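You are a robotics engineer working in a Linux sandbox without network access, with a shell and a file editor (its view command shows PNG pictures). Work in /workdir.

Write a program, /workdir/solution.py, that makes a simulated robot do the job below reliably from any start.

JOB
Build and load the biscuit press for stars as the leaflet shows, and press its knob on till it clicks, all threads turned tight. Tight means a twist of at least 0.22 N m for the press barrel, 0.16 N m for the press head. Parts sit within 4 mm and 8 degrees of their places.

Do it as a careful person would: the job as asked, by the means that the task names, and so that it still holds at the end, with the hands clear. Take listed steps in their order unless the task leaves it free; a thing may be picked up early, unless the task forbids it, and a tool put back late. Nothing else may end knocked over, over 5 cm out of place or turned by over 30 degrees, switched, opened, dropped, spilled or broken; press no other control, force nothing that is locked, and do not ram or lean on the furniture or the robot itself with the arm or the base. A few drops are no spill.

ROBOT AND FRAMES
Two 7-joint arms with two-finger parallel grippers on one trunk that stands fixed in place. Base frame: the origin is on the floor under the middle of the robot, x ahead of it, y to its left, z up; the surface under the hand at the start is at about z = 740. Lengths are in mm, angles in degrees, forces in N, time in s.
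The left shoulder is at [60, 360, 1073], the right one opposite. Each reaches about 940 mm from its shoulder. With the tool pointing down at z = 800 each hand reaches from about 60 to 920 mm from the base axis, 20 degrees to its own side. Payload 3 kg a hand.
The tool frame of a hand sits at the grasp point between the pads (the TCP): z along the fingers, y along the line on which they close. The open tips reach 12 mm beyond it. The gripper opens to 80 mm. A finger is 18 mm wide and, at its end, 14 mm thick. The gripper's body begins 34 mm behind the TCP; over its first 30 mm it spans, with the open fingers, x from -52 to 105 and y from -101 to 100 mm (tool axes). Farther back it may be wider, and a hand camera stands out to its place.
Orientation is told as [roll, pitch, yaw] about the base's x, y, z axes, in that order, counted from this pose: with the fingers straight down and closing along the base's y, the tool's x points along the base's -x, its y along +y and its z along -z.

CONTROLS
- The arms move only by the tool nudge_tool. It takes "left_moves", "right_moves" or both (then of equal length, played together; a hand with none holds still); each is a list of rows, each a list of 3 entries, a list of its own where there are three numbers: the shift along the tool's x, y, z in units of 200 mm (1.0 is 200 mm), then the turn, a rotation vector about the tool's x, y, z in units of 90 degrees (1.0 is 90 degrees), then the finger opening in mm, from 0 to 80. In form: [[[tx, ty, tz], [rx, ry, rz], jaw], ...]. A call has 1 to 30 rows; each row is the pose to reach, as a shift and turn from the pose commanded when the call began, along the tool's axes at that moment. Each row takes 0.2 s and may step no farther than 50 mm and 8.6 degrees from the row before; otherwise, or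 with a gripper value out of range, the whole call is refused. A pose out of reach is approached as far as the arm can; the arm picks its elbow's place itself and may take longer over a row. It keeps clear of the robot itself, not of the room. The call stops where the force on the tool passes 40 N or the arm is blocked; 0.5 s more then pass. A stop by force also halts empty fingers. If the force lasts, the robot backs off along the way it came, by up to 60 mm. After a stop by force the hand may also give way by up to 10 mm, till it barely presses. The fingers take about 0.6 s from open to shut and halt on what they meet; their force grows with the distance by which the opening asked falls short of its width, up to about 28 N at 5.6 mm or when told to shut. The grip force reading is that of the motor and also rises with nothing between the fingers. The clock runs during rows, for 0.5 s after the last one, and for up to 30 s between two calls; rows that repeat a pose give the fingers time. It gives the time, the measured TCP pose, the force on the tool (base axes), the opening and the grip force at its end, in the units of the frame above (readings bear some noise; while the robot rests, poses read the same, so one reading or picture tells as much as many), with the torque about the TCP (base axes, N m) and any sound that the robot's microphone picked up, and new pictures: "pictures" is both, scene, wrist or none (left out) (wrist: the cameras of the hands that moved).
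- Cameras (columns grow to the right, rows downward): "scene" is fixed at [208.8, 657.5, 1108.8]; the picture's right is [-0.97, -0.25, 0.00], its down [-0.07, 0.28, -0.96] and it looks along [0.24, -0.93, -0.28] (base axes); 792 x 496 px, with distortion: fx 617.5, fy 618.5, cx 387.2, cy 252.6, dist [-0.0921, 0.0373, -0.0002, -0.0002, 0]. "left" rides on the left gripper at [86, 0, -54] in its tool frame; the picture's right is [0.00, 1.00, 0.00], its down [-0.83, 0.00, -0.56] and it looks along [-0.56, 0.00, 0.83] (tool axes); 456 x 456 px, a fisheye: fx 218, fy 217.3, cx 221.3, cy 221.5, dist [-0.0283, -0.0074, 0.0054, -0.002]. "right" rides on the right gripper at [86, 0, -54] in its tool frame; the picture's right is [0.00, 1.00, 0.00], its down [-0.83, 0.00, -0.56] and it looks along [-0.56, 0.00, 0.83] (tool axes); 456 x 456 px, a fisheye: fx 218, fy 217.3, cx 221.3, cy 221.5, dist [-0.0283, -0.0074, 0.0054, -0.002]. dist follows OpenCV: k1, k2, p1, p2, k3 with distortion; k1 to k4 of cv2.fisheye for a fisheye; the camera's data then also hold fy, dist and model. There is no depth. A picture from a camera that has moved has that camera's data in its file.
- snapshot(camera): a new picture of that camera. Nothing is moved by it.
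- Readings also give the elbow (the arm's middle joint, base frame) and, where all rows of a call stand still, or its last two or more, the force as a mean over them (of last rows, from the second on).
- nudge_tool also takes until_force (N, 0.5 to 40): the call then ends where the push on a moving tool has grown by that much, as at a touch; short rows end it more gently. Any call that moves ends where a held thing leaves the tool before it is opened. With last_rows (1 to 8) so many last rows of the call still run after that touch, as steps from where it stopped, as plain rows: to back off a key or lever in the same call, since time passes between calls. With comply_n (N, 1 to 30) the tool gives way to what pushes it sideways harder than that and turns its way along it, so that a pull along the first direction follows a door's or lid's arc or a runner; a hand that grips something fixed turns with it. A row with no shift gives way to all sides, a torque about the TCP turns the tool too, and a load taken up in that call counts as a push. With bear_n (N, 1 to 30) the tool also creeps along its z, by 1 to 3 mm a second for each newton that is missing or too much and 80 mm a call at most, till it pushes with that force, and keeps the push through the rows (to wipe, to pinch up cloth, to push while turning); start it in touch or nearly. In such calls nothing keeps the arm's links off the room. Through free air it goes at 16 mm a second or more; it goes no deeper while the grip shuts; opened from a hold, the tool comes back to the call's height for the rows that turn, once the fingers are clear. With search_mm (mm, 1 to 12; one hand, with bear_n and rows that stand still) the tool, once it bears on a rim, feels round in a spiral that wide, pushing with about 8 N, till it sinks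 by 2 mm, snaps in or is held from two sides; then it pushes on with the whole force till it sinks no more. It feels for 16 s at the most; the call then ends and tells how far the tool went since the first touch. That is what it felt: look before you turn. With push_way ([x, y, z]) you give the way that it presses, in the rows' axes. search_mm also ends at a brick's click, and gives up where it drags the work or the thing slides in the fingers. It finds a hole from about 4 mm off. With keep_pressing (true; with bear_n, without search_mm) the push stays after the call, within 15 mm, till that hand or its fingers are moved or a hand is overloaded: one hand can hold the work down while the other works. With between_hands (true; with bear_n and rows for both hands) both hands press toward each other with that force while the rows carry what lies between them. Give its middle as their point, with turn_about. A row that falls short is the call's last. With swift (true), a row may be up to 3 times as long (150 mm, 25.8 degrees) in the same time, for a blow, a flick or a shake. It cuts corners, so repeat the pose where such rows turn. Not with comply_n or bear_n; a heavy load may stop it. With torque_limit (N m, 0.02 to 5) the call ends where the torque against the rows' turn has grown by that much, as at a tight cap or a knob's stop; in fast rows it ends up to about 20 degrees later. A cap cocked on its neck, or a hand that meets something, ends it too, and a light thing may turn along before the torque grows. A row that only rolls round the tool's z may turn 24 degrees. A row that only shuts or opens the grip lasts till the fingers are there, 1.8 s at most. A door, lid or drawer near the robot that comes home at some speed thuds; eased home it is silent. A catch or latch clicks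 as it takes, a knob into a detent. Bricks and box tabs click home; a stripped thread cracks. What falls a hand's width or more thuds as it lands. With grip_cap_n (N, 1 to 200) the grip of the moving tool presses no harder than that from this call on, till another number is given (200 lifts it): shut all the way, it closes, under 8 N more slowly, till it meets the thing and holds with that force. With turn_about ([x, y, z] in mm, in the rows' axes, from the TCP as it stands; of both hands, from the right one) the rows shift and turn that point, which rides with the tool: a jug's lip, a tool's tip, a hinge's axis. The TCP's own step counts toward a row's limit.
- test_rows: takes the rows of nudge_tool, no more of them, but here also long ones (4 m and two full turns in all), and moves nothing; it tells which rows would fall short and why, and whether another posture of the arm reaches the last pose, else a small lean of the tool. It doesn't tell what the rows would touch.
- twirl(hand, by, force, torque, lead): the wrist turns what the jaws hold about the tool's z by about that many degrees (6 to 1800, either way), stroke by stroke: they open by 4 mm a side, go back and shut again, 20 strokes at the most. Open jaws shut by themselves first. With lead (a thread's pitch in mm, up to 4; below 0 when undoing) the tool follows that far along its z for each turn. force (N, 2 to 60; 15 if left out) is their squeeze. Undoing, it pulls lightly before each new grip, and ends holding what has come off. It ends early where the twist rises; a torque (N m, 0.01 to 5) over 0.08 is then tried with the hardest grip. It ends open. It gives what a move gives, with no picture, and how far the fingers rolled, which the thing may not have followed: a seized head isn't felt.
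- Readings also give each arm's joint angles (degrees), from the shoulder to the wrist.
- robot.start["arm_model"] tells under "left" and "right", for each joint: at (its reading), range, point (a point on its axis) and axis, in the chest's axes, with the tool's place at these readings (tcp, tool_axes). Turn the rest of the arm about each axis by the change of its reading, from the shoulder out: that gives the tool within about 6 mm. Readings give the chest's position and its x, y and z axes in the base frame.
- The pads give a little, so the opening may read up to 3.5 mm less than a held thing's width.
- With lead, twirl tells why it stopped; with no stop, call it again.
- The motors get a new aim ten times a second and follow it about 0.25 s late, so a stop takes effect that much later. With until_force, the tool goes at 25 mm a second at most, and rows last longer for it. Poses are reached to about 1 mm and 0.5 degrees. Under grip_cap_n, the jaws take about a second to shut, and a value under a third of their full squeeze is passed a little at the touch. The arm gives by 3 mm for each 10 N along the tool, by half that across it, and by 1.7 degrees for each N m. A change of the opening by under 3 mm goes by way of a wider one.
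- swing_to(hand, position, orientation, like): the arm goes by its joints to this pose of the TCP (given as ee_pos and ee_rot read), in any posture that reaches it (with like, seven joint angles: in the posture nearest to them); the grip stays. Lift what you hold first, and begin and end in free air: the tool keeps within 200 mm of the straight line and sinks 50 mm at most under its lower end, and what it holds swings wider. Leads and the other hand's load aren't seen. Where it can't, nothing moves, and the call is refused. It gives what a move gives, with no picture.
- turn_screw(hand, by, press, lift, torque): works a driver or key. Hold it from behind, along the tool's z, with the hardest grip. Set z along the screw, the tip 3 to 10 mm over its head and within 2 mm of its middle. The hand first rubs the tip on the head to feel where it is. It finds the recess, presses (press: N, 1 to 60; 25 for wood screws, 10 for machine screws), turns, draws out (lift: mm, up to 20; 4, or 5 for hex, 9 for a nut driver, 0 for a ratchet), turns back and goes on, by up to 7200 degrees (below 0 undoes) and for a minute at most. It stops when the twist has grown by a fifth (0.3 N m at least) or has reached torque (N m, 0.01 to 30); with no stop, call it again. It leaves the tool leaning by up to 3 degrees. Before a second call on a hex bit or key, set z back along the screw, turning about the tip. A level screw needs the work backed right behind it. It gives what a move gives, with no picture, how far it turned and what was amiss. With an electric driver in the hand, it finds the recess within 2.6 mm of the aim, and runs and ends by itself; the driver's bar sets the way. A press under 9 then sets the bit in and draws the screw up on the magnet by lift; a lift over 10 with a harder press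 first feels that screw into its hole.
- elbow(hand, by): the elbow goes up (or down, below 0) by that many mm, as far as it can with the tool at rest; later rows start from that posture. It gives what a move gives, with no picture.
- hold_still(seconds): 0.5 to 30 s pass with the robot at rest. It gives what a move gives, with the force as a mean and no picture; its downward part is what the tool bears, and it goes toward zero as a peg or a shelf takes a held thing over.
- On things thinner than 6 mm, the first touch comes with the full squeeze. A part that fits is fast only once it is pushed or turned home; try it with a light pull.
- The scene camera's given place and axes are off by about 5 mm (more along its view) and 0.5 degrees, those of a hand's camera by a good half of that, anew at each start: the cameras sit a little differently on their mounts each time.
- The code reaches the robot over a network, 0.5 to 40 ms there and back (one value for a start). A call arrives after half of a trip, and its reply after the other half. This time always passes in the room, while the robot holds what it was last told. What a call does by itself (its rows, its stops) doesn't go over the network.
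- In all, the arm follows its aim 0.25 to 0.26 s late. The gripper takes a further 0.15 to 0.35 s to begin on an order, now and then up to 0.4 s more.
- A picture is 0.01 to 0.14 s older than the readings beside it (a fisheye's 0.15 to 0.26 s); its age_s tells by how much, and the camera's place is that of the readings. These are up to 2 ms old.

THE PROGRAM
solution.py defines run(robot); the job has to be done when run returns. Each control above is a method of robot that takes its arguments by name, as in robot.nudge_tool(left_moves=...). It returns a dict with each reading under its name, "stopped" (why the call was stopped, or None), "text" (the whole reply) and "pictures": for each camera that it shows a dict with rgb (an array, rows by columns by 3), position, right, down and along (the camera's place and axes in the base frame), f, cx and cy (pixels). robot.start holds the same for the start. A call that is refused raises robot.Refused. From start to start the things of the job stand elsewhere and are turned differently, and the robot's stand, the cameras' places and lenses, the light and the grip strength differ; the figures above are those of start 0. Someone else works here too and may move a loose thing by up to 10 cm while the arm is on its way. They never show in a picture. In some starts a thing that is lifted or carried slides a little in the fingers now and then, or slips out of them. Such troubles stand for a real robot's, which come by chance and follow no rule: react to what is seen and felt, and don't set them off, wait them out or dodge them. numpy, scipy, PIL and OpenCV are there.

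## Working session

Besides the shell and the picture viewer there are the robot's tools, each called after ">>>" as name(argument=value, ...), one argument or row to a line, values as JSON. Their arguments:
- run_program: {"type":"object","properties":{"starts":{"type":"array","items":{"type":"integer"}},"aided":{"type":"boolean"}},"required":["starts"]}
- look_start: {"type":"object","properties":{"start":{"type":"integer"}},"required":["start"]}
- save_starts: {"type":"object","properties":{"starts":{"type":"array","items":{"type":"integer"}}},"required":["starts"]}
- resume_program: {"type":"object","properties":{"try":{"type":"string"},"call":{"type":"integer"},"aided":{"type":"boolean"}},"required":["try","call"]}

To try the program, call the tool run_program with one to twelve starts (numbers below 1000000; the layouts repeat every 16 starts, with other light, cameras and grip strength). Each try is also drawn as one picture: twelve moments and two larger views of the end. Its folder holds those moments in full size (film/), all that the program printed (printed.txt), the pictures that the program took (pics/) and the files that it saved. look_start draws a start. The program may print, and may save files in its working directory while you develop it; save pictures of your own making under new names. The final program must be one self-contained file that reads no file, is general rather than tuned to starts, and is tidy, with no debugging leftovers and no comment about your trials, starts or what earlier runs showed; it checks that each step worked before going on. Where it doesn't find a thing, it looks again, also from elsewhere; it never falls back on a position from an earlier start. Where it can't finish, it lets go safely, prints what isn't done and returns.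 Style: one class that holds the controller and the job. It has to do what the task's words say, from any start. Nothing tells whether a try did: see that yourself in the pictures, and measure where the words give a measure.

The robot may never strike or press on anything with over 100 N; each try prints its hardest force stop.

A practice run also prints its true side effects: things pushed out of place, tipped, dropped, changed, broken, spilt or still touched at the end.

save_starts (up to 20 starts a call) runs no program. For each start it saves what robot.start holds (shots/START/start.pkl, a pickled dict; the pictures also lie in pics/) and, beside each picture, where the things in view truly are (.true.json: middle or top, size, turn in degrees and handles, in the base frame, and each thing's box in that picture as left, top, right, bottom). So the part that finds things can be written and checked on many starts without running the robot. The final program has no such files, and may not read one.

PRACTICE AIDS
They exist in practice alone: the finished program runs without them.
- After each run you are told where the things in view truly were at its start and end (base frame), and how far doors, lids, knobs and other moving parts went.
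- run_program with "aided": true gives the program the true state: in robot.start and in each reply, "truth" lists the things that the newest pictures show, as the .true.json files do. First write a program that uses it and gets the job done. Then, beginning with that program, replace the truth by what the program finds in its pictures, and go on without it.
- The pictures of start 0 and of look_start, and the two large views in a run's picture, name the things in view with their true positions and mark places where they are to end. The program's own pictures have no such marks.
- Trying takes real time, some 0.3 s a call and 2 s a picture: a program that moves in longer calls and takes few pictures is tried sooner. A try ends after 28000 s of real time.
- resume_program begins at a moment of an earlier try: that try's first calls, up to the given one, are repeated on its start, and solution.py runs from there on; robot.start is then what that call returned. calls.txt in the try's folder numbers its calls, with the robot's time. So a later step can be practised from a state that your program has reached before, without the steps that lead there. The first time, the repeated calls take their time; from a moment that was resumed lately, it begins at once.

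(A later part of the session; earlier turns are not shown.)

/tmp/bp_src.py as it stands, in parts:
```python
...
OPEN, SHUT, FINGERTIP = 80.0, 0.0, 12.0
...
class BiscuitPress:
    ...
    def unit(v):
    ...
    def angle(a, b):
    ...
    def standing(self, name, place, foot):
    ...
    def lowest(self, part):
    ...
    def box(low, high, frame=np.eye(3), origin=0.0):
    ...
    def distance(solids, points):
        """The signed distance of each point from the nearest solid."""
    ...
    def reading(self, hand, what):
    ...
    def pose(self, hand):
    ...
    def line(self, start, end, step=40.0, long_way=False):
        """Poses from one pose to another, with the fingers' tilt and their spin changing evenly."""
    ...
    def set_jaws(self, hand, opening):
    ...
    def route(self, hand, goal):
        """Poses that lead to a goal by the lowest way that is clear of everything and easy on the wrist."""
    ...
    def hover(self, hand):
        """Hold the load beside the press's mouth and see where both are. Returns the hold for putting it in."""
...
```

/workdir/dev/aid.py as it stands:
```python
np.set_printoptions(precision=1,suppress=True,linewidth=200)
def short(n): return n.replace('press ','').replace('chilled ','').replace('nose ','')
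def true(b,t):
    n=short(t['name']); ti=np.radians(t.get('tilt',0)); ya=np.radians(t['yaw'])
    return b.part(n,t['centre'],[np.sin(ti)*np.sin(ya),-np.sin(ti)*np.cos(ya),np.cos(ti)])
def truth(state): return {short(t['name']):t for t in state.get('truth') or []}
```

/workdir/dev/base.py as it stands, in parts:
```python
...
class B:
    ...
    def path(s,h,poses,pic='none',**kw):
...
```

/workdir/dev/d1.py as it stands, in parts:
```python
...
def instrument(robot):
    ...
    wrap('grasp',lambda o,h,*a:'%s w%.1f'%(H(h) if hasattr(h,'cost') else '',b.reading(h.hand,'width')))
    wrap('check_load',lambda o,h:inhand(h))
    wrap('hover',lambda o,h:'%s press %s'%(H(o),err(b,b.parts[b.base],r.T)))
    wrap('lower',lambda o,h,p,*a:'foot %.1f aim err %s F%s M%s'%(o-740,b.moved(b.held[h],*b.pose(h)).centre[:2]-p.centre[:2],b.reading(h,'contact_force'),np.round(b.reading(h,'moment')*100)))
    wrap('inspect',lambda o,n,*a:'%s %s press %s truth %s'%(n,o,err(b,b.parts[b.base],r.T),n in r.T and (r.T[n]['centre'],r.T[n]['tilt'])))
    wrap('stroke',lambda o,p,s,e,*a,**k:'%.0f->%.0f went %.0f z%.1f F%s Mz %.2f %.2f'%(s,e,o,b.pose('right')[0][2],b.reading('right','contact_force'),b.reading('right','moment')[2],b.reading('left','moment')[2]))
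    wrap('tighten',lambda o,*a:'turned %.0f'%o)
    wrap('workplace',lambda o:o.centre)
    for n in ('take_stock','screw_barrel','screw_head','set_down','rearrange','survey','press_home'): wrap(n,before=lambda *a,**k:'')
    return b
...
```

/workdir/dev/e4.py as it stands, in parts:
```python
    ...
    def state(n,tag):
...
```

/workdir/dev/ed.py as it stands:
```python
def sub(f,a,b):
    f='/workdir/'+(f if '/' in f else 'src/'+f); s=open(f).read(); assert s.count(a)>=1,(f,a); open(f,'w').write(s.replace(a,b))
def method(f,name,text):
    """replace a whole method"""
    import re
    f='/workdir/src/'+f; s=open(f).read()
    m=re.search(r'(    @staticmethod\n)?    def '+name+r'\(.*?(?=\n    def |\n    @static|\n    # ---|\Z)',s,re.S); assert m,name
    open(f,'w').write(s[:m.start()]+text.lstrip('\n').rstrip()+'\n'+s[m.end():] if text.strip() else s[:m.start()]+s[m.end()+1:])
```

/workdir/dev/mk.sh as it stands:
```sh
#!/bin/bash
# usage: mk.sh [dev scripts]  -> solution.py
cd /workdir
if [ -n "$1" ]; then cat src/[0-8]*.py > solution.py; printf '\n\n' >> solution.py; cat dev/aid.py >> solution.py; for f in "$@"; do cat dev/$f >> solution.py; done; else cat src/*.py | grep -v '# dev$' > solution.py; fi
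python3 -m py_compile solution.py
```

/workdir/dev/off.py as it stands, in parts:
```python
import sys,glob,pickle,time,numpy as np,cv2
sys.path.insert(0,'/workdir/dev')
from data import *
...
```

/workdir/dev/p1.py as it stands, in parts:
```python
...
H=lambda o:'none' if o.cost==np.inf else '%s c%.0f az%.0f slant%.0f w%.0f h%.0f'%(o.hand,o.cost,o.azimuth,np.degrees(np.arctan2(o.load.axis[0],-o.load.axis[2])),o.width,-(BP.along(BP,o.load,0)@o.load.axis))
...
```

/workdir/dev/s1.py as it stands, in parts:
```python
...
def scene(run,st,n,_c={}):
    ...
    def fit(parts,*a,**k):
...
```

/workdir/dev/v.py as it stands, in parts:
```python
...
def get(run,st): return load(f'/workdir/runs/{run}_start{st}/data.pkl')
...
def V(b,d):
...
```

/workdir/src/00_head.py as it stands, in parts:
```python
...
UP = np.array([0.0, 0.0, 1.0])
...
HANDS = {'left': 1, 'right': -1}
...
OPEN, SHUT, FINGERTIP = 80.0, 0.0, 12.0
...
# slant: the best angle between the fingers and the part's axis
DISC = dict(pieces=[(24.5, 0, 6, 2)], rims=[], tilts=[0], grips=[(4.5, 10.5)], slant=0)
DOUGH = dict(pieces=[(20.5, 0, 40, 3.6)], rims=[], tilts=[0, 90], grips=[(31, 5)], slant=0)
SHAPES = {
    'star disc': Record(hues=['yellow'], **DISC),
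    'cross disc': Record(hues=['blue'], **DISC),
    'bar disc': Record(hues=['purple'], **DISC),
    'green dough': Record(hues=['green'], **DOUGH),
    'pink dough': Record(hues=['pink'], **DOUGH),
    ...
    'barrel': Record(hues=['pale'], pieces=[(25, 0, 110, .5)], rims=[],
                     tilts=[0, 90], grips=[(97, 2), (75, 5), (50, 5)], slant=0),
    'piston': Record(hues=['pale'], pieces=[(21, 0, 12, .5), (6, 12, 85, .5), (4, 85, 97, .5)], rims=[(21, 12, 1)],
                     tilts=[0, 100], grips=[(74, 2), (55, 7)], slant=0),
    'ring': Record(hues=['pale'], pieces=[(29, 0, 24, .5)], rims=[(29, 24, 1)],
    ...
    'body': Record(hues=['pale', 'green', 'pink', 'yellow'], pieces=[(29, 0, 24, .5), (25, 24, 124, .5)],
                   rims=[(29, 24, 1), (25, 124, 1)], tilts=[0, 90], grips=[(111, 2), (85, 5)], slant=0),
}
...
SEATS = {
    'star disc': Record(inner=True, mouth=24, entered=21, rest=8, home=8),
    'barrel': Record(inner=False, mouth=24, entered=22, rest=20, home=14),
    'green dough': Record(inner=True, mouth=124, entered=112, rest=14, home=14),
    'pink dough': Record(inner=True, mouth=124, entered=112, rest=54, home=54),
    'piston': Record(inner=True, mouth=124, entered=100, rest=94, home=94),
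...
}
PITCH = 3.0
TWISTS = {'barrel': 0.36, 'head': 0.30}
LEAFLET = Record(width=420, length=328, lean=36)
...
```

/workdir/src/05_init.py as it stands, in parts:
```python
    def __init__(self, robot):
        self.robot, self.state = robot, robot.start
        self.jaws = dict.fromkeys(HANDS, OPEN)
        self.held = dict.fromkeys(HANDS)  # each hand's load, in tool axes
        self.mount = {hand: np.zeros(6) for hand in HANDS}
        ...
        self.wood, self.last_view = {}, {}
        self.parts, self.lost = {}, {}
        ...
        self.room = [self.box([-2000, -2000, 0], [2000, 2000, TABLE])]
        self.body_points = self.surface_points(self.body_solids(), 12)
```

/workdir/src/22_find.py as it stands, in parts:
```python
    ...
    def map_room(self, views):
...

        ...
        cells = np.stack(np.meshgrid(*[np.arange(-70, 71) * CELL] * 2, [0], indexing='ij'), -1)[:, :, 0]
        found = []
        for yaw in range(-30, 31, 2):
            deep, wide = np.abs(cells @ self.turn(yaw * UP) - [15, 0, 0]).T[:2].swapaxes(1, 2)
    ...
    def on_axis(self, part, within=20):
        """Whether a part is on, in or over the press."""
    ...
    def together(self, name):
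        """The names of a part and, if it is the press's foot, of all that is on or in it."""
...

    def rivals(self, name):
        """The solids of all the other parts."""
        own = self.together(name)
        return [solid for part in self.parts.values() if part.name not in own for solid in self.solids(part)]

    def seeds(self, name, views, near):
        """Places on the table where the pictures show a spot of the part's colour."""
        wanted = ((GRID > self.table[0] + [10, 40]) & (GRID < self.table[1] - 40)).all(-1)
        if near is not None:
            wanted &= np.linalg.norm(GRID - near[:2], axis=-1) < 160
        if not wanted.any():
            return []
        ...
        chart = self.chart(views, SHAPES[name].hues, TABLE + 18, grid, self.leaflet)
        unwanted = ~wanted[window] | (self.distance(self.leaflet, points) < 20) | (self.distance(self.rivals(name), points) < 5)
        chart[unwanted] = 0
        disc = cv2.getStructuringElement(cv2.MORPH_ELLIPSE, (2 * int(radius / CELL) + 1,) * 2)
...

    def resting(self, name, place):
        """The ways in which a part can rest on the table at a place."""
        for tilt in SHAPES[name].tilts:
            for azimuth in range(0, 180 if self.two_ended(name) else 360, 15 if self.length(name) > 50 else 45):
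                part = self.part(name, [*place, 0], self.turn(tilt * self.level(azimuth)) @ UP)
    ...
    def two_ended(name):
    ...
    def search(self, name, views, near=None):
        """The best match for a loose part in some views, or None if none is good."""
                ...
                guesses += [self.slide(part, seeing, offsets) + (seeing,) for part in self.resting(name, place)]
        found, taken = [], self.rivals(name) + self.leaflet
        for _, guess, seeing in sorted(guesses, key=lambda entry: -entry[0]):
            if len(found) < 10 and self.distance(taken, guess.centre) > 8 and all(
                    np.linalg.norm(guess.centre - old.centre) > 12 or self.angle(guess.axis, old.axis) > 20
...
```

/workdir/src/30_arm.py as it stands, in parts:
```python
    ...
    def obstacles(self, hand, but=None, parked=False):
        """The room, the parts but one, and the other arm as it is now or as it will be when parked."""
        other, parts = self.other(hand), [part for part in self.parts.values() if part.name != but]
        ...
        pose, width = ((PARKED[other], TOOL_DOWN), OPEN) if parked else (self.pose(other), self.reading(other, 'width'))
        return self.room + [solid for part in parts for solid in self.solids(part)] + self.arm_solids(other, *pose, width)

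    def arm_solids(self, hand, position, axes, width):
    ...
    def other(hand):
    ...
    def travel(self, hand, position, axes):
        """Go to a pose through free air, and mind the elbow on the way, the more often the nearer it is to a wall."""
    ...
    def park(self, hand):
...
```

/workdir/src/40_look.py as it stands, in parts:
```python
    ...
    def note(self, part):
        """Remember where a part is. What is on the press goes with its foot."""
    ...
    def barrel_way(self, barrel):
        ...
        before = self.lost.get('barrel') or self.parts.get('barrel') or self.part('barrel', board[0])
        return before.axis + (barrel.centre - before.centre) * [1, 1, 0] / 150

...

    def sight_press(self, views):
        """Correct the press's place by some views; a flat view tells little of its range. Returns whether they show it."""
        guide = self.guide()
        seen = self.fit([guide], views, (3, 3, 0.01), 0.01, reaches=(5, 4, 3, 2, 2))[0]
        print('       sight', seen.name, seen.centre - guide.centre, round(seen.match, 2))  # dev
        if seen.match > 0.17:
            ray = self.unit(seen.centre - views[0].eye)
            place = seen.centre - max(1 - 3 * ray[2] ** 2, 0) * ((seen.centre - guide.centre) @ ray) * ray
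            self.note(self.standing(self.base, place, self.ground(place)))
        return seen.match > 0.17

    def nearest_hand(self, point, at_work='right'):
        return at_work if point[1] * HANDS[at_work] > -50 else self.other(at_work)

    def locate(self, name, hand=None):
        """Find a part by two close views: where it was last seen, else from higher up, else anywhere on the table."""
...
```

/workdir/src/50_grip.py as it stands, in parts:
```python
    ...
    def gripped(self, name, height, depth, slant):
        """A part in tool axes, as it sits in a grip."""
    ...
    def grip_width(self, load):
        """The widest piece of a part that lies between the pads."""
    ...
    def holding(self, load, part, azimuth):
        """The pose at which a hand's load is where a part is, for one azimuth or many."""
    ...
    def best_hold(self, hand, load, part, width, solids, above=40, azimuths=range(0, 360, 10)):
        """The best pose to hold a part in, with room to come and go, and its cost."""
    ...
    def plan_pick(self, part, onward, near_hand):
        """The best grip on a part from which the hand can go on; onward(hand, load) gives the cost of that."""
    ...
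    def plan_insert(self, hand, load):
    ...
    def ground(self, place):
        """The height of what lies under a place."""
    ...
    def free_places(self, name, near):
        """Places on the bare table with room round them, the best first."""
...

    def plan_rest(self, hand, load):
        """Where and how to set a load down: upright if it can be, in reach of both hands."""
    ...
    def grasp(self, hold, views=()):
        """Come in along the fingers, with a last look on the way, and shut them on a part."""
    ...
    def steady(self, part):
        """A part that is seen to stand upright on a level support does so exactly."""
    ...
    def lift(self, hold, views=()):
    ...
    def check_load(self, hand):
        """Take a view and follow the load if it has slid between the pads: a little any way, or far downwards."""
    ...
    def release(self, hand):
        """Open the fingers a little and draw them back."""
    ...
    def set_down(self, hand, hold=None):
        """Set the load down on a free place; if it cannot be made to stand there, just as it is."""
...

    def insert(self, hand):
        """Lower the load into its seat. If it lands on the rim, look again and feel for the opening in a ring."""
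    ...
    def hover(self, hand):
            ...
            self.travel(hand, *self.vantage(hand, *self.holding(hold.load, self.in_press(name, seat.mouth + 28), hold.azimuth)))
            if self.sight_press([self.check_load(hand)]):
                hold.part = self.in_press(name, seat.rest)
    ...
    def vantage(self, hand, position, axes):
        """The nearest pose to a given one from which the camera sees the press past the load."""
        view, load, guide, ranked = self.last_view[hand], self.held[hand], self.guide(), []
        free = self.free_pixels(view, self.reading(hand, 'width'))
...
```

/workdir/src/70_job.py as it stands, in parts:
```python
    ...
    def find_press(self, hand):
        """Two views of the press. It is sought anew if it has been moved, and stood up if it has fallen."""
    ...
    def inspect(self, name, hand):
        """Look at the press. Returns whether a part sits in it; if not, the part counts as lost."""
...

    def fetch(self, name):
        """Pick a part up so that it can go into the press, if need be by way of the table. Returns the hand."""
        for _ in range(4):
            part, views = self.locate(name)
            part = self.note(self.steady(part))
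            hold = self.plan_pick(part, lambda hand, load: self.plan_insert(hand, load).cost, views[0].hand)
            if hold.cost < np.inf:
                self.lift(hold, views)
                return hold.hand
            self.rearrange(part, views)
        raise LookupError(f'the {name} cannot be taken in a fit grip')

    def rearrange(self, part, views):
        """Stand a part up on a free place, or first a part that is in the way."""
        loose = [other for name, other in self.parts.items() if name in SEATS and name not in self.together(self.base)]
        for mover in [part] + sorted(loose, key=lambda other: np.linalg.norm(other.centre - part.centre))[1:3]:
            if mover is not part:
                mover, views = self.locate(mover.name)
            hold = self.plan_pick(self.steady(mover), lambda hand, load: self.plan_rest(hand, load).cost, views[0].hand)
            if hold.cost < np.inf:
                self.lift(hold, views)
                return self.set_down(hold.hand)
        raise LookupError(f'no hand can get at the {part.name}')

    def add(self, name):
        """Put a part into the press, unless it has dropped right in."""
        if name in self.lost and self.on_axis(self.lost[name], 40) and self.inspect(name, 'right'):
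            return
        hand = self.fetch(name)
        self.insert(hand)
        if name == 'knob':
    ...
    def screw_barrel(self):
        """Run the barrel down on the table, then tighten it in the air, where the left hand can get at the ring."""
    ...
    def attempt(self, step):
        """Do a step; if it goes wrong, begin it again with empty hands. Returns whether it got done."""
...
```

View /tmp/o.png

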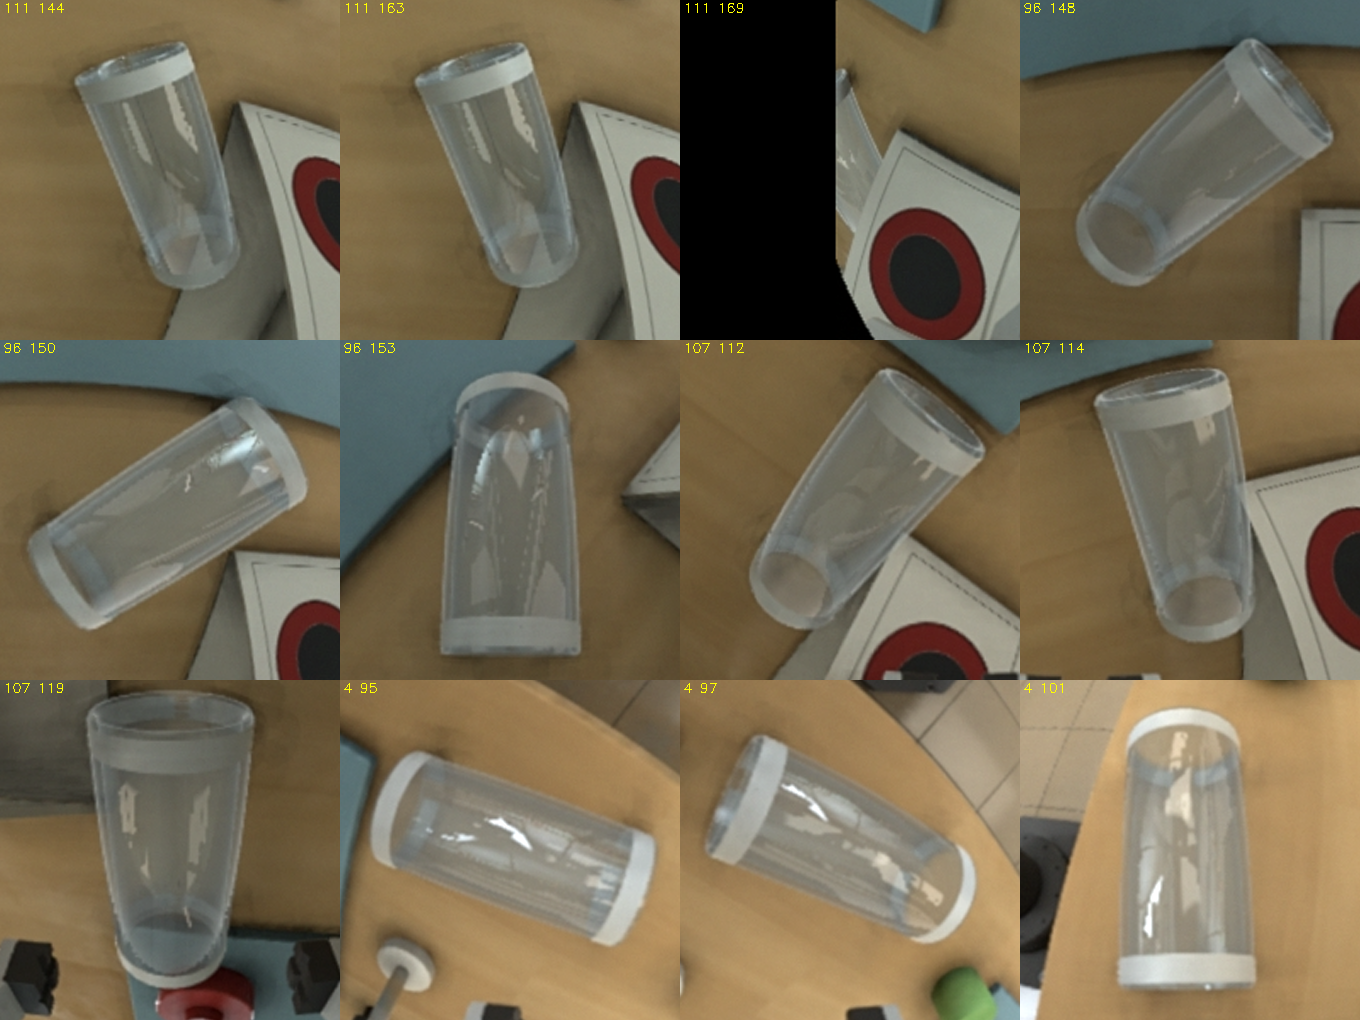

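```bash
cd /workdir; for s in 101 99 109 110 97 96 107; do echo == $s; grep -A4 "DROP\|left the tool; the commanded pose is now the measured one" runs/034_start$s/log.txt | grep "DROP\|locate\|inspect" | cut -c1-120; grep -c rearrange runs/034_start$s/log.txt; done; sed -n "/add KNOB/,\$p" runs/034_start109/log.txt | grep -v "slid\|lower" | cut -c1-130
```

```text
== 101
   DROP barrel [623.8 -56.  862.3]
 118   218   locate barrel [ 585.6 -112.8  804.4] m0.39 [-0.4  1.2 -0.6] t1/0
   DROP pink dough [593.7 167.  938. ]
 312   544   locate pink dough [597.2 152.7 760.2] m0.75 [ 0.2 -0.3 -0.8] t91/90
   DROP head [ 654.4 -221.3  881. ]
 411   734   locate head [ 758.5 -151.5  753.8] m0.65 [-0.5  0.5  0.8] t179/180
   DROP knob [544.4  15.  889.6]
 705  1345   locate knob [514.3  34.  755. ] m0.54 [-0.7  1.  -0. ] t1/0
3
== 99
   DROP star disc [576.2  10.1 815.7]
   DROP body [582.4 -13.9 876.2]
 244   418   locate body [579.1 -20.4 800.5] m0.48 [-0.8  0.6 -1.5] t0/0
 354   612   locate pink dough [563.9 387.7 759.3] m0.80 [-0.1 -0.3 -0.7] t1/0
   DROP piston [542.7 -24.  944.2]
 415   744   locate piston [392.  -15.2 752.3] m0.46 [-1.   0.8 -0.7] t102/102
   DROP head [ 578.2 -122.   908.7]
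 478   882   locate head [ 490.4 -102.1  754.1] m0.67 [-0.6 -0.1  0.1] t176/177
 568  1122   locate head [492.8 -45.9 753.4] m0.74 [-1.2  0.1  0.4] t179/180
   DROP knob [552.8 -35.8 927.5]
 768  1523   locate knob [583.3 -59.3 757.1] m0.47 [-0.7  0.7  0.1] t69/69
4
== 109
   DROP star disc [461.8  94.2 814.5]
  85   158   locate star disc [432.1 116.6 752.3] m0.57 [ 0.1  0.6 -0.7] t1/0
   DROP green dough [431.1 145.8 927.6]
 349   593   locate green dough [383.6 217.3 769. ] m0.84 [-0.4  0.3 -1. ] t1/0
   DROP piston [568.7 -16.6 952.8]
   DROP head [ 463.8 -344.6  913.1]
 542   950   locate head [ 462.9 -344.9  762.8] m0.69 [ 1.9  0.1 -0.2] t1/0
   DROP knob [ 380.5 -160.8  877.3]
 701  1260   locate knob [ 341.6 -201.9  757.5] m0.32 [ 0.6 -0.9  2.5] t171/180
 815  1555   locate knob [ 457.2 -146.   757.5] m0.38 [1.2 0.  0.5] t68/69
4
== 110
   DROP piston [551.1 -19.5 942.3]
   DROP knob [ 637.9 -173.9  867.7]
 662  1220   locate knob [ 657.2 -206.9  755.3] m0.46 [ 1.2  1.1 -1.7] t69/69
1
== 97
   DROP barrel [610.1 -24.5 858.4]
 123   209   locate barrel [ 607.5 -111.1  804.3] m0.47 [ 0.5  0.9 -0.7] t1/0
   DROP piston [351.9  20.2 944.3]
 358   617   locate piston [349.7  21.7 788.7] m0.56 [-0.3  0.7  0.7] t1/0
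   DROP head [ 489.9 -161.5  967.9]
 416   740   locate head [ 489.9 -206.5  762.9] m0.68 [-0.1  1.5 -0.1] t1/0
   DROP knob [655.9 -43.4 934.8]
 565  1038   locate knob [722.9 -37.4 755.9] m0.42 [-1.1  0.6  0.9] t179/180
22
== 96
   DROP star disc [485.5  65.5 814.2]
  89   166   locate star disc [442.1  89.6 760.3] m0.63 [ 0.1  0.6 -0.7] t19/19
   DROP barrel [ 622.4 -204.8  873.8]
 150   262   locate barrel [ 650.8 -347.5  766. ] m0.64 [ 0.8 -0.5  1. ] t91/90
   DROP green dough [493.5 -26.  913.9]
 329   553   locate green dough [436.8 -12.8 759.7] m0.84 [ 0.8 -0.8 -0.3] t0/0
   DROP piston [556.9 -97.9 955. ]
 422   733   locate piston [610.1 -77.5 752.8] m0.58 [ 1.1 -0.5 -0.2] t102/102
26
== 107
   DROP barrel [ 731.2 -137.4  875.9]
 114   210   locate barrel [ 811.4 -206.3  766. ] m0.51 [-0.6 -0.3  1. ] t91/90
   DROP pink dough [470.2 177.  869.1]
 315   557   locate pink dough [469.6 177.8 764.3] m0.75 [ 0.6 -0.2  0.3] t17/17
   DROP piston [ 508.4 -152.5  919.7]
 371   682   locate piston [ 606.2 -121.6  752.9] m0.54 [ 0.2  0.4 -0.1] t101/102
   DROP head [598.6  60.3 992.7]
 438   807   locate body [624.6  45.9 801.3] m0.48 [-0.4 -0.1 -0.7] t0/0
0
 672  1190 add KNOB
 676  1196   locate knob [ 313.2 -243.7  755. ] m0.52 [ 1.2 -0.7  0. ] t2/0
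 676  1196   plan_pick left c24 az170 slant0 w58
 685  1234   grasp left c24 az170 slant0 w58 w34.7
   DROP knob [ 380.5 -160.8  877.3]
Trying again: the knob was let fall
 691  1243 add KNOB
 701  1260   locate knob [ 341.6 -201.9  757.5] m0.32 [ 0.6 -0.9  2.5] t171/180
 701  1260   plan_pick none
 701  1260 rearrange 
 701  1260   plan_pick left c369 az70 slant165 w58
 714  1301   grasp left c369 az70 slant165 w58 w34.3
 715  1302 set_down 
 721  1318   check_load load [-0.6  0.3  1.9] t125/131
 732  1342   locate knob [438.1  -4.8 755.4] m0.51 [ 1.1 -0.8  0.4] t179/180
 732  1342   plan_pick none
 732  1342 rearrange 
 732  1342   plan_pick right c358 az60 slant180 w58
 743  1387   grasp right c358 az60 slant180 w58 w34.6
 744  1388 set_down 
 748  1397   check_load load [ 0.1  0.3 -1.3] t125/126
 760  1416   locate knob [440.7  -9.1 752.8] m0.47 [ 3.7 -1.1 -2.2] t175/180
 760  1416   plan_pick none
 760  1416 rearrange 
 760  1416   plan_pick right c381 az40 slant180 w58
 770  1454   grasp right c381 az40 slant180 w58 w34.3
 771  1455 set_down 
 776  1465   check_load load [-0.1  0.2 -2.4] t125/121
 791  1491   locate knob [437.   -9.4 755.2] m0.40 [ 1.  -0.4  0.2] t179/180
 791  1491   plan_pick none
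 791  1491 rearrange 
 791  1491   plan_pick right c365 az220 slant165 w58
 801  1531   grasp right c365 az220 slant165 w58 w34.7
 802  1533 set_down 
   !! 804 heard: thud
   !! 804 stopped in row 12 (right hand): the held thing left the tool; the commanded pose is now the measured one
   !! 804 short right 59 0 [438.8  21.5 915.2] [10.8, 39.0, 102.9] [46.1, 29.4, 7.6, 100.7, -23.8, 86.6, -35.7] stopped in row 12 
Trying again: the knob slipped out of the fingers
 806  1542 add KNOB
 815  1555   locate knob [ 457.2 -146.   757.5] m0.38 [1.2 0.  0.5] t68/69
 815  1555   plan_pick right c41 az260 slant-45 w58
 825  1578   grasp right c41 az260 slant-45 w58 w34.4
 828  1583   check_load load [ 0.1 -0.1  1.1] t0/2
       sight head [ 0.5  0.5 -0. ] 0.57
 828  1583   hover right c3 az260 slant-45 w48 press [ 1.3 -0.7  0. ] t0/0
   !! 836 heard: snap
 836  1596 press_home 
       sight head [-0.4 -0.7 -0. ] 0.5
       on top [ 0.5 -0.3] -0.1 2 0.53
 844  1606   inspect knob True press [ 0.8 -0.3  0. ] t0/0 truth ([551.0, -7.0, 934.0], 0)
DONE
```

```bash
cd /workdir; for s in 101 99; do echo == $s;  sed -n "/DROP head/,/screw_head/p" runs/034_start$s/log.txt | grep -v "slid\|lower\|sight\|plan_pick none" | cut -c1-120; done
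```

```text
== 101
   DROP head [ 654.4 -221.3  881. ]
Trying again: the head was let fall
 403   722 add HEAD
 411   734   locate head [ 758.5 -151.5  753.8] m0.65 [-0.5  0.5  0.8] t179/180
 411   734 rearrange 
 411   734   plan_pick right c255 az350 slant150 w80
 422   771   grasp right c255 az350 slant150 w80 w57.2
 423   772 set_down 
 428   786   check_load load [-0.9  0.7  0.4] t90/90
 449   820   locate head [503.  113.9 753. ] m0.73 [-0.  -0.1  0. ] t180/180
 449   820 rearrange 
 449   820   plan_pick left c260 az180 slant150 w80
 462   871   grasp left c260 az180 slant150 w80 w56.7
 463   872 set_down 
 468   884   check_load load [ 0.   0.4 -0.2] t90/89
 485   912   locate head [453.   71.9 753.5] m0.75 [ 0.  -0.1  0.5] t179/180
 485   912 rearrange 
 485   912   plan_pick right c253 az50 slant150 w80
 503   972   grasp right c253 az50 slant150 w80 w57.3
 504   973 set_down 
 512   993   check_load load [-1.5 -0.1  0.8] t90/89
 532  1026   locate head [461.8 118.9 767.8] m0.66 [-0.2 -0.1 -1.2] t90/90
 532  1026   plan_pick left c32 az0 slant75 w80
 543  1055   grasp left c32 az0 slant75 w80 w56.8
 549  1068   check_load load [-0.3 -0.6 -0.4] t0/0
 549  1068   hover left c11 az240 slant75 w70 press [-0.1  0.7  0. ] t0/0
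       on top [ 0.3 -0.2] 5.1 2 0.63
 567  1104   inspect head True press [ 0.6 -0.5  0. ] t0/0 truth ([629.0, 9.0, 871.0], 0)
 567  1104 screw_head 
== 99
   DROP head [ 578.2 -122.   908.7]
Trying again: the head was let fall
 469   870 add HEAD
 478   882   locate head [ 490.4 -102.1  754.1] m0.67 [-0.6 -0.1  0.1] t176/177
 478   882 rearrange 
 478   882   plan_pick right c274 az280 slant150 w80
 486   925   grasp right c274 az280 slant150 w80 w57.5
 487   926 set_down 
 490   934   check_load load [-0.4 -0.6 -0.2] t90/91
 505   957   locate head [473.9 -41.5 753.1] m0.73 [-1.1  0.5  0.1] t180/180
 505   957 rearrange 
 505   957   plan_pick right c290 az100 slant150 w80
 519  1009   grasp right c290 az100 slant150 w80 w57.0
 520  1010 set_down 
 527  1026   check_load load [-0.3  1.1  1.9] t90/89
 541  1048   locate head [483.2 -47.4 753.2] m0.66 [-0.8  0.6  0.2] t180/180
 541  1048 rearrange 
 541  1048   plan_pick right c294 az0 slant150 w80
 553  1094   grasp right c294 az0 slant150 w80 w56.9
 554  1096 set_down 
   !! 557 heard: thud
   !! 557 stopped in row 11 (right hand): the held thing left the tool; the commanded pose is now the measured one
   !! 557 short right 1 0 [479.6   5.9 809.5] [-19.4, 58.7, 73.3] [41.1, 53.6, 16.9, 84.0, -46.1, 100.9, -10.2] stopped 
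Trying again: the head slipped out of the fingers
 559  1110 add HEAD
 568  1122   locate head [492.8 -45.9 753.4] m0.74 [-1.2  0.1  0.4] t179/180
 568  1122 rearrange 
 568  1122   plan_pick right c299 az20 slant150 w80
 577  1169   grasp right c299 az20 slant150 w80 w57.0
 578  1170 set_down 
 584  1185   check_load load [-0.5  0.4  0.2] t90/90
 594  1202   locate head [481.8   1.3 769.3] m0.73 [-1.2  0.3  0.3] t90/90
 594  1202   plan_pick right c59 az270 slant60 w80
 600  1226   grasp right c59 az270 slant60 w80 w57.0
 604  1234   check_load load [-0.8  0.1 -0. ] t0/1
 604  1234   hover right c14 az300 slant60 w70 press [-0.8  1.5  0. ] t0/0
       on top [ 0.1 -0. ] 5.3 1 0.62
 619  1266   inspect head True press [-0.7  0.2  0. ] t0/0 truth ([602.0, 22.0, 871.0], 0)
 619  1266 screw_head 
```

```bash
cd /workdir; cat > /tmp/e.py <<'E'
import sys; sys.path.insert(0,'/workdir/dev')
from ed import *
sub('00_head.py',"rims=[], tilts=[0], grips=[(4.5, 10.5)]","rims=[], tilts=[0, 55], grips=[(4.5, 10.5)]")
sub('00_head.py',"grips=[(97, 2), (75, 5), (50, 5)]","grips=[(97, 2), (75, 5), (45, 5), (13, 2)]")
sub('00_head.py',"grips=[(74, 2), (55, 7)]","grips=[(74, 2), (55, 7), (6, 4)]")
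sub('00_head.py',"grips=[(111, 2), (85, 5)]","grips=[(111, 2), (85, 5), (13, 4)]")
sub('00_head.py',"PITCH = 3.0","PITCH = 3.0\nMIDDLE, MEETING_PLACE = np.array([500.0, 0.0]), np.array([500.0, 0.0, 960.0])")
sub('22_find.py',"range(0, 180 if self.two_ended(name) else 360,","range(0, 180 if self.two_ended(name) and tilt == 90 else 360,")
method('22_find.py','rivals','''
    def rivals(self, name):
        """The solids of all the other parts."""
        own = self.together(name)
        return [solid for part in self.parts.values() if part.name not in own for solid in self.solids(part)]

    def taken(self, name, points):
        """Which points are too near other things to belong to a part. A disc may lie on or against another part."""
        return (self.distance(self.rivals(name), points) < (-6 if 'disc' in name else 6)) | (
            self.distance(self.leaflet, points) < 10)
''')
sub('22_find.py',"""        unwanted = ~wanted[window] | (self.distance(self.leaflet, points) < 20) | (self.distance(self.rivals(name), points) < 5)
""","""        unwanted = ~wanted[window] | self.taken(name, points) | (self.distance(self.leaflet, points) < 20)
""")
sub('22_find.py',"""        found, taken = [], self.rivals(name) + self.leaflet
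""","""        found = []
""")
sub('22_find.py',"and self.distance(taken, guess.centre) > 8 and all(","and not self.taken(name, guess.centre) and all(")
sub('05_init.py',"        self.body_points =","        self.trunk = [self.box([-200, -300, 0], [115, 300, 1150])]\n        self.body_points =")
sub('30_arm.py',"""        return self.room + [solid for part in parts for solid in self.solids(part)] + self.arm_solids(other, *pose, width)
""","""        things = [solid for part in parts for solid in self.solids(part)]
        return self.room + self.trunk + things + self.arm_solids(other, *pose, width)
""")
sub('30_arm.py','"""The room, the parts but one,','"""The room, the trunk, the parts but one,')
sub('40_look.py',"return before.axis + (barrel.centre - before.centre) * [1, 1, 0] / 150","""level = [1, 1, abs(barrel.axis[2]) > 0.8]
        return (before.axis + (barrel.centre - before.centre) / 150) * level""")
method('40_look.py','guide','''
    def guides(self):
        """The parts by which the press is seen, the best first."""
        parts = [self.parts[name] for name in ('head', self.base) if name in self.together(self.base)]
        return [self.standing(part.name, part.centre, self.lowest(part)) for part in parts]
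''')
method('40_look.py','sight_press','''
    def sight_press(self, views):
        """Correct the press's place by some views; a flat view tells little of its range. Returns whether they show it."""
        for guide in self.guides():
            seen = self.fit([guide], views, (3, 3, 0.01), 0.01, reaches=(5, 4, 3, 2, 2))[0]
            print('       sight', seen.name, seen.centre - guide.centre, round(seen.match, 2))  # dev
            if seen.match > 0.17:
                ray = self.unit(seen.centre - views[0].eye)
                place = seen.centre - max(1 - 3 * ray[2] ** 2, 0) * ((seen.centre - guide.centre) @ ray) * ray
                self.note(self.standing(self.base, place, self.ground(place)))
                return True
        return False
''')
sub('50_grip.py',"self.held[hand], self.guide(), []","self.held[hand], self.guides()[0], []")
method('50_grip.py','plan_rest','''
    def plan_rest(self, hand, load, away=None):
        """Where and how to set a load down: upright if it can be, in reach of both hands, and away from a part."""
        solids = self.obstacles(hand, load.name, True)
        places = [place for place in self.free_places(load.name, MIDDLE)
                  if not away or np.linalg.norm(place - away.centre[:2]) > 190]
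        for tilt in SHAPES[load.name].tilts:
            for place in places[:12:4]:
                parts = [part for part in self.resting(load.name, place) if abs(self.angle(part.axis, UP) - tilt) < 1]
                for part in parts[::max(len(parts) // 4, 1)]:
                    part.centre += 4 * UP
                    hold = self.best_hold(hand, load, part, self.grip_width(load) + 12, solids)
                    if hold.cost < np.inf:
                        hold.cost += 2 * tilt
                        return hold
        return Record(cost=np.inf)
''')
sub('50_grip.py','''    def insert(self, hand):''','''    def hand_over(self, giver):
        """Pass a part that is held by its foot's side to the other hand, top first. Returns that hand."""
        taker, load = self.other(giver), self.held[giver]
        part = self.part(load.name, MEETING_PLACE, [0, HANDS[taker], 0])
        hold = self.best_hold(giver, load, part, OPEN, self.obstacles(giver, load.name), 0)
        if hold.cost < np.inf:
            self.travel(giver, *self.holding(load, part, hold.azimuth))
            self.check_load(giver)
            load = self.gripped(load.name, *SHAPES[load.name].grips[0], 0)
            hold = self.best_hold(taker, load, self.load(giver), OPEN, self.obstacles(taker), 0)
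        if hold.cost == np.inf:
            raise LookupError(f'the {load.name} cannot be passed on')
        self.held[taker], self.held[giver] = self.grasp(hold), None
        self.release(giver)
        self.park(giver)
        return taker

    def insert(self, hand):''')
method('70_job.py','fetch','''
    def fetch(self, name):
        """Pick a part up so that it can go into the press, if need be after making room. Returns the hand."""
        shape = SHAPES[name]
        for _ in range(4):
            part, views = self.locate(name)
            part = self.note(self.steady(part))
            hold = self.plan_pick(part, lambda hand, load: self.plan_insert(hand, load).cost, views[0].hand)
            if hold.cost < np.inf:
                self.lift(hold, views)
                return hold.hand
            usual = self.gripped(name, *shape.grips[0], shape.slant)
            if min(self.plan_insert(hand, usual).cost for hand in HANDS) == np.inf:
                part, views = self.locate(self.base)
            self.rearrange(part, views)
        raise LookupError(f'the {name} cannot be taken in a fit grip')
''')
method('70_job.py','rearrange','''
    def rearrange(self, part, views):
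        """Stand a part up on a free place or, if no hand can get at it, take one of its neighbours away."""
        press = self.together(self.base)
        loose = [name for name in self.parts if name in SEATS and name not in press or press == [name]]
        spans = {name: np.linalg.norm(self.parts[name].centre - part.centre) for name in loose}
        for name in sorted((name for name in loose if spans[name] < 170), key=spans.get):
            mover, seeing = (part, views) if name == part.name else self.locate(name)
            rest = partial(self.plan_rest, away=None if mover is part else part)
            capsized = mover.axis[2] < -0.5 and not self.two_ended(name)
            hold = self.plan_pick(self.steady(mover), lambda hand, load: self.angle(load.axis, UP) if capsized else
                                  rest(hand, load).cost, seeing[0].hand)
            if hold.cost < np.inf:
                self.lift(hold, seeing)
                hand = self.hand_over(hold.hand) if capsized else hold.hand
                return self.set_down(hand, rest(hand, self.held[hand]))
        raise LookupError(f'no hand can get at the {part.name}')
''')
sub('70_job.py',"""        if name in self.lost and self.on_axis(self.lost[name], 40) and self.inspect(name, 'right'):
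            return
""","""        if self.base in self.lost:
            self.find_press('right')
        last_seen = self.lost.get(name) or self.parts.get(name)
        if self.troubles and last_seen and self.on_axis(last_seen, 40) and self.inspect(name, 'right'):
            return
""")
sub('dev/d1.py',"'set_down','rearrange'","'set_down','hand_over','rearrange'")
E
python3 /tmp/e.py; cat > dev/s3.py <<'E'
from s1 import *
from p1 import H
def ready(b):
    b.state={}
    for h in ('left','right'): b.state.update({h+'_ee_pos':G['PARKED'][h],h+'_ee_rot':[0,0,0],h+'_width':50})
if __name__=='__main__':
  for run,st,ns,name in (('034',108,(110,112),'star disc'),('034',106,(89,91),'star disc'),('034',111,(142,144),'barrel'),('034',96,(420,422),'piston'),('034',97,(563,565),'knob'),('034',101,(409,411),'head')):
    D,b=scene(run,st,ns[1]); vs=[V(b,d) for d in D if d['n'] in ns]; ready(b); tr=vs[1].truth[name]
    p=b.search(name,vs,np.array(tr['centre'])); print(st,name,len(vs),p and (p.centre-tr['centre'],b.angle(p.axis,UP),tr['tilt'],p.match))
    if not p: continue
    b.note(p); t=time.time()
    h=b.plan_pick(p,lambda hand,load:b.plan_insert(hand,load).cost,'right'); print('  insert',H(h),'%.0fs'%(time.time()-t))
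    cap=p.axis[2]<-.5
    h=b.plan_pick(p,lambda hand,load:b.angle(load.axis,UP) if cap else b.plan_rest(hand,load).cost,'right'); print('  rest',H(h),'%.0fs'%(time.time()-t))
    if st in (96,108,106):
        m=b.parts[b.base]; h=b.plan_pick(m,lambda hand,load:b.plan_rest(hand,load,p).cost,'right'); print('  press',H(h), h.cost<np.inf and b.plan_rest(h.hand,h.load,p).part.centre)
    if cap:
      for giver in ('left','right'):
        ready(b); taker=b.other(giver); part=b.part(name,G['MEETING_PLACE'],[0,G['HANDS'][taker],0]); b.parts.pop(name,0)
        g=b.best_hold(giver,h.load,part,80,b.obstacles(giver,name),0); print('  give',H(g),end=' ')
        pos,ax=b.holding(h.load,part,g.azimuth); from scipy.spatial.transform import Rotation as Ro
        b.state.update({giver+'_ee_pos':pos,giver+'_ee_rot':Ro.from_matrix(ax@G['TOOL_DOWN']).as_euler('xyz',degrees=True),giver+'_width':b.grip_width(h.load)}); b.held[giver]=h.load
        l=b.gripped(name,*SHAPES[name].grips[0],0); k=b.best_hold(taker,l,b.load(giver),80,b.obstacles(taker),0); print('take',H(k),ax[:,0],k.cost<np.inf and b.holding(l,part,k.azimuth)[1][:,0]); b.held[giver]=None
E
python3 dev/s3.py
```

```text
108 star disc 2 (array([ 2.3, -0.2, -3.5]), np.float64(54.39187590516376), 54, np.float64(0.5783553542665065))
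  insert left c64 az280 slant0 w71 h15 1s
  rest left c49 az280 slant0 w71 h15 2s
  press right c28 az260 slant0 w80 h20 [440. 140. 756.]
106 star disc 2 (array([-1.4,  0.7, -1.5]), np.float64(54.17307083508611), 55, np.float64(0.46888761432674714))
  insert none 0s
  rest none 0s
  press right c45 az220 slant0 w80 h20 [500. -20. 756.]
111 barrel 2 (array([-0.7, -0.4, -0.1]), np.float64(90.30558644368155), 90, np.float64(0.5491156827658535))
  insert none 7s
  rest right c290 az40 slant120 w72 h12 14s
96 piston 2 (array([ 1.1, -0.5, -0.2]), np.float64(101.72101073730636), 102, np.float64(0.5808642784683528))
  insert none 11s
  rest left c299 az40 slant105 w64 h5 23s
  press right c7 az210 slant0 w72 h113 [420. -20. 806.]
97 knob 2 (array([-1.1,  0.6,  0.9]), np.float64(179.1243994730124), 180, np.float64(0.4234548022308439))
  insert none 8s
  rest right c80 az80 slant180 w58 h13 13s
  give left c5 az200 slant180 w80 h13 take right c10 az260 slant0 w80 h25 [-0.8 -0.   0.5] [-0.2 -0.  -1. ]
  give right c2 az130 slant180 w80 h13 take left c10 az190 slant0 w80 h25 [ 0.2 -0.  -1. ] [-1.   0.   0.2]
101 head 2 (array([-0.5,  0.5,  0.8]), np.float64(179.29471702085223), 180, np.float64(0.6461000912070499))
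  insert none 8s
  rest right c60 az270 slant180 w80 h5 12s
  give left c2 az330 slant180 w80 h5 take right c10 az190 slant0 w80 h18 [ 0.1  0.  -1. ] [-1.  -0.  -0.2]
  give right c2 az140 slant180 w80 h5 take left c10 az180 slant0 w80 h18 [ 0.1 -0.  -1. ] [-1.  0.  0.]
```

```bash
cd /workdir; cat > /tmp/e.py <<'E'
import sys; sys.path.insert(0,'/workdir/dev')
from ed import *
sub('70_job.py',"""        press = self.together(self.base)
        loose =""","""        press = [name for name in self.together(self.base) if name != part.name or name == self.base]
        loose =""")
E
python3 /tmp/e.py
cat > dev/d4.py <<'E'
CAP=2300
def run(robot):
    """practice only: let each part fall on purpose, twice, to exercise the recovery"""
    b=instrument(robot); rng=np.random.default_rng(int(abs(sum(robot.start['left_ee_pos'])*1000+sum(robot.start['left_contact_force'])*100)))
    todo={}; travel=b.travel; hover=b.hover; armed=[False]
    def hovering(hand):
        armed[0]=True
        try: return hover(hand)
        finally: armed[0]=False
    def dropping(hand,position,axes):
        name=b.held[hand] and b.held[hand].name
        if todo.get(name) and (armed[0] or name=='body') and not b.held[b.other(hand)]:
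            todo[name]-=1
            poses=b.route(hand,(np.array(position,float),axes)); k=int(rng.integers(1,max(min(len(poses)-1,15),2)))
            rows=b.rows(hand,b.line(b.pose(hand),poses[0])+poses[1:k+2]); w=min(float(b.reading(hand,'width'))+14,80)
            for r in rows[hand+'_moves'][-3:]: r[2]=w
            b.state=b.robot.nudge_tool(**rows); b.lost[name],b.held[hand]=b.load(hand),None
            b.set_jaws(hand,SHUT); print('   DROP',name,b.lost[name].centre)
            raise LookupError(f'the {name} was let fall')
        travel(hand,position,axes)
    b.travel=dropping; b.hover=hovering
    def trial(name):
        if b.troubles>5: raise RuntimeError('dev: enough')
        if name in ('star disc','barrel'): return b.add(name)
        if name=='body': return b.screw_barrel()
        print('%4d %5.0f'%(b.robot.n,b.state['time']),'add',name.upper())
        hand=b.fetch(name); b.hover(hand); b.set_down(hand)
    res=[]
    def job():
        b.attempt(b.take_stock)
        full=rng.random()<0.4
        for name,n in (('star disc',2),('barrel',1+(not full)),('body',1),('green dough',1),('piston',2),('head',2),('knob',2)):
            if name=='body' and (not full or 'ok' not in res[-1]): continue
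            todo[name]=n
            if name=='barrel' and not full: ok=b.attempt(lambda:(b.troubles>5 and 1/0,print('add BARREL'),(h:=b.fetch(name)),b.hover(h),b.set_down(h)))
            else: ok=b.attempt(lambda:trial(name))
            res.append(name[:6]+(' ok' if ok else ' FAIL')); print('RESULT',res[-1])
            if not ok: b.attempt(b.empty_hands); b.lost.pop(name,0)
    out=sys.stdout; sys.stdout=log=open('log.txt','w',buffering=1); end='DONE'
    try: job()
    except Exception: end=traceback.format_exc()[-400:]; print(traceback.format_exc())
    finally: log.close(); sys.stdout=out; pickle.dump(b.D,open('data.pkl','wb')); print(end[-80:],res)
E
dev/mk.sh d1.py d4.py; (for i in $(seq 1 20); do sleep 120; top -bn1 | head -12 | cut -c1-90; done > /tmp/top.txt 2>&1 &)
```

```text
(no output)
```

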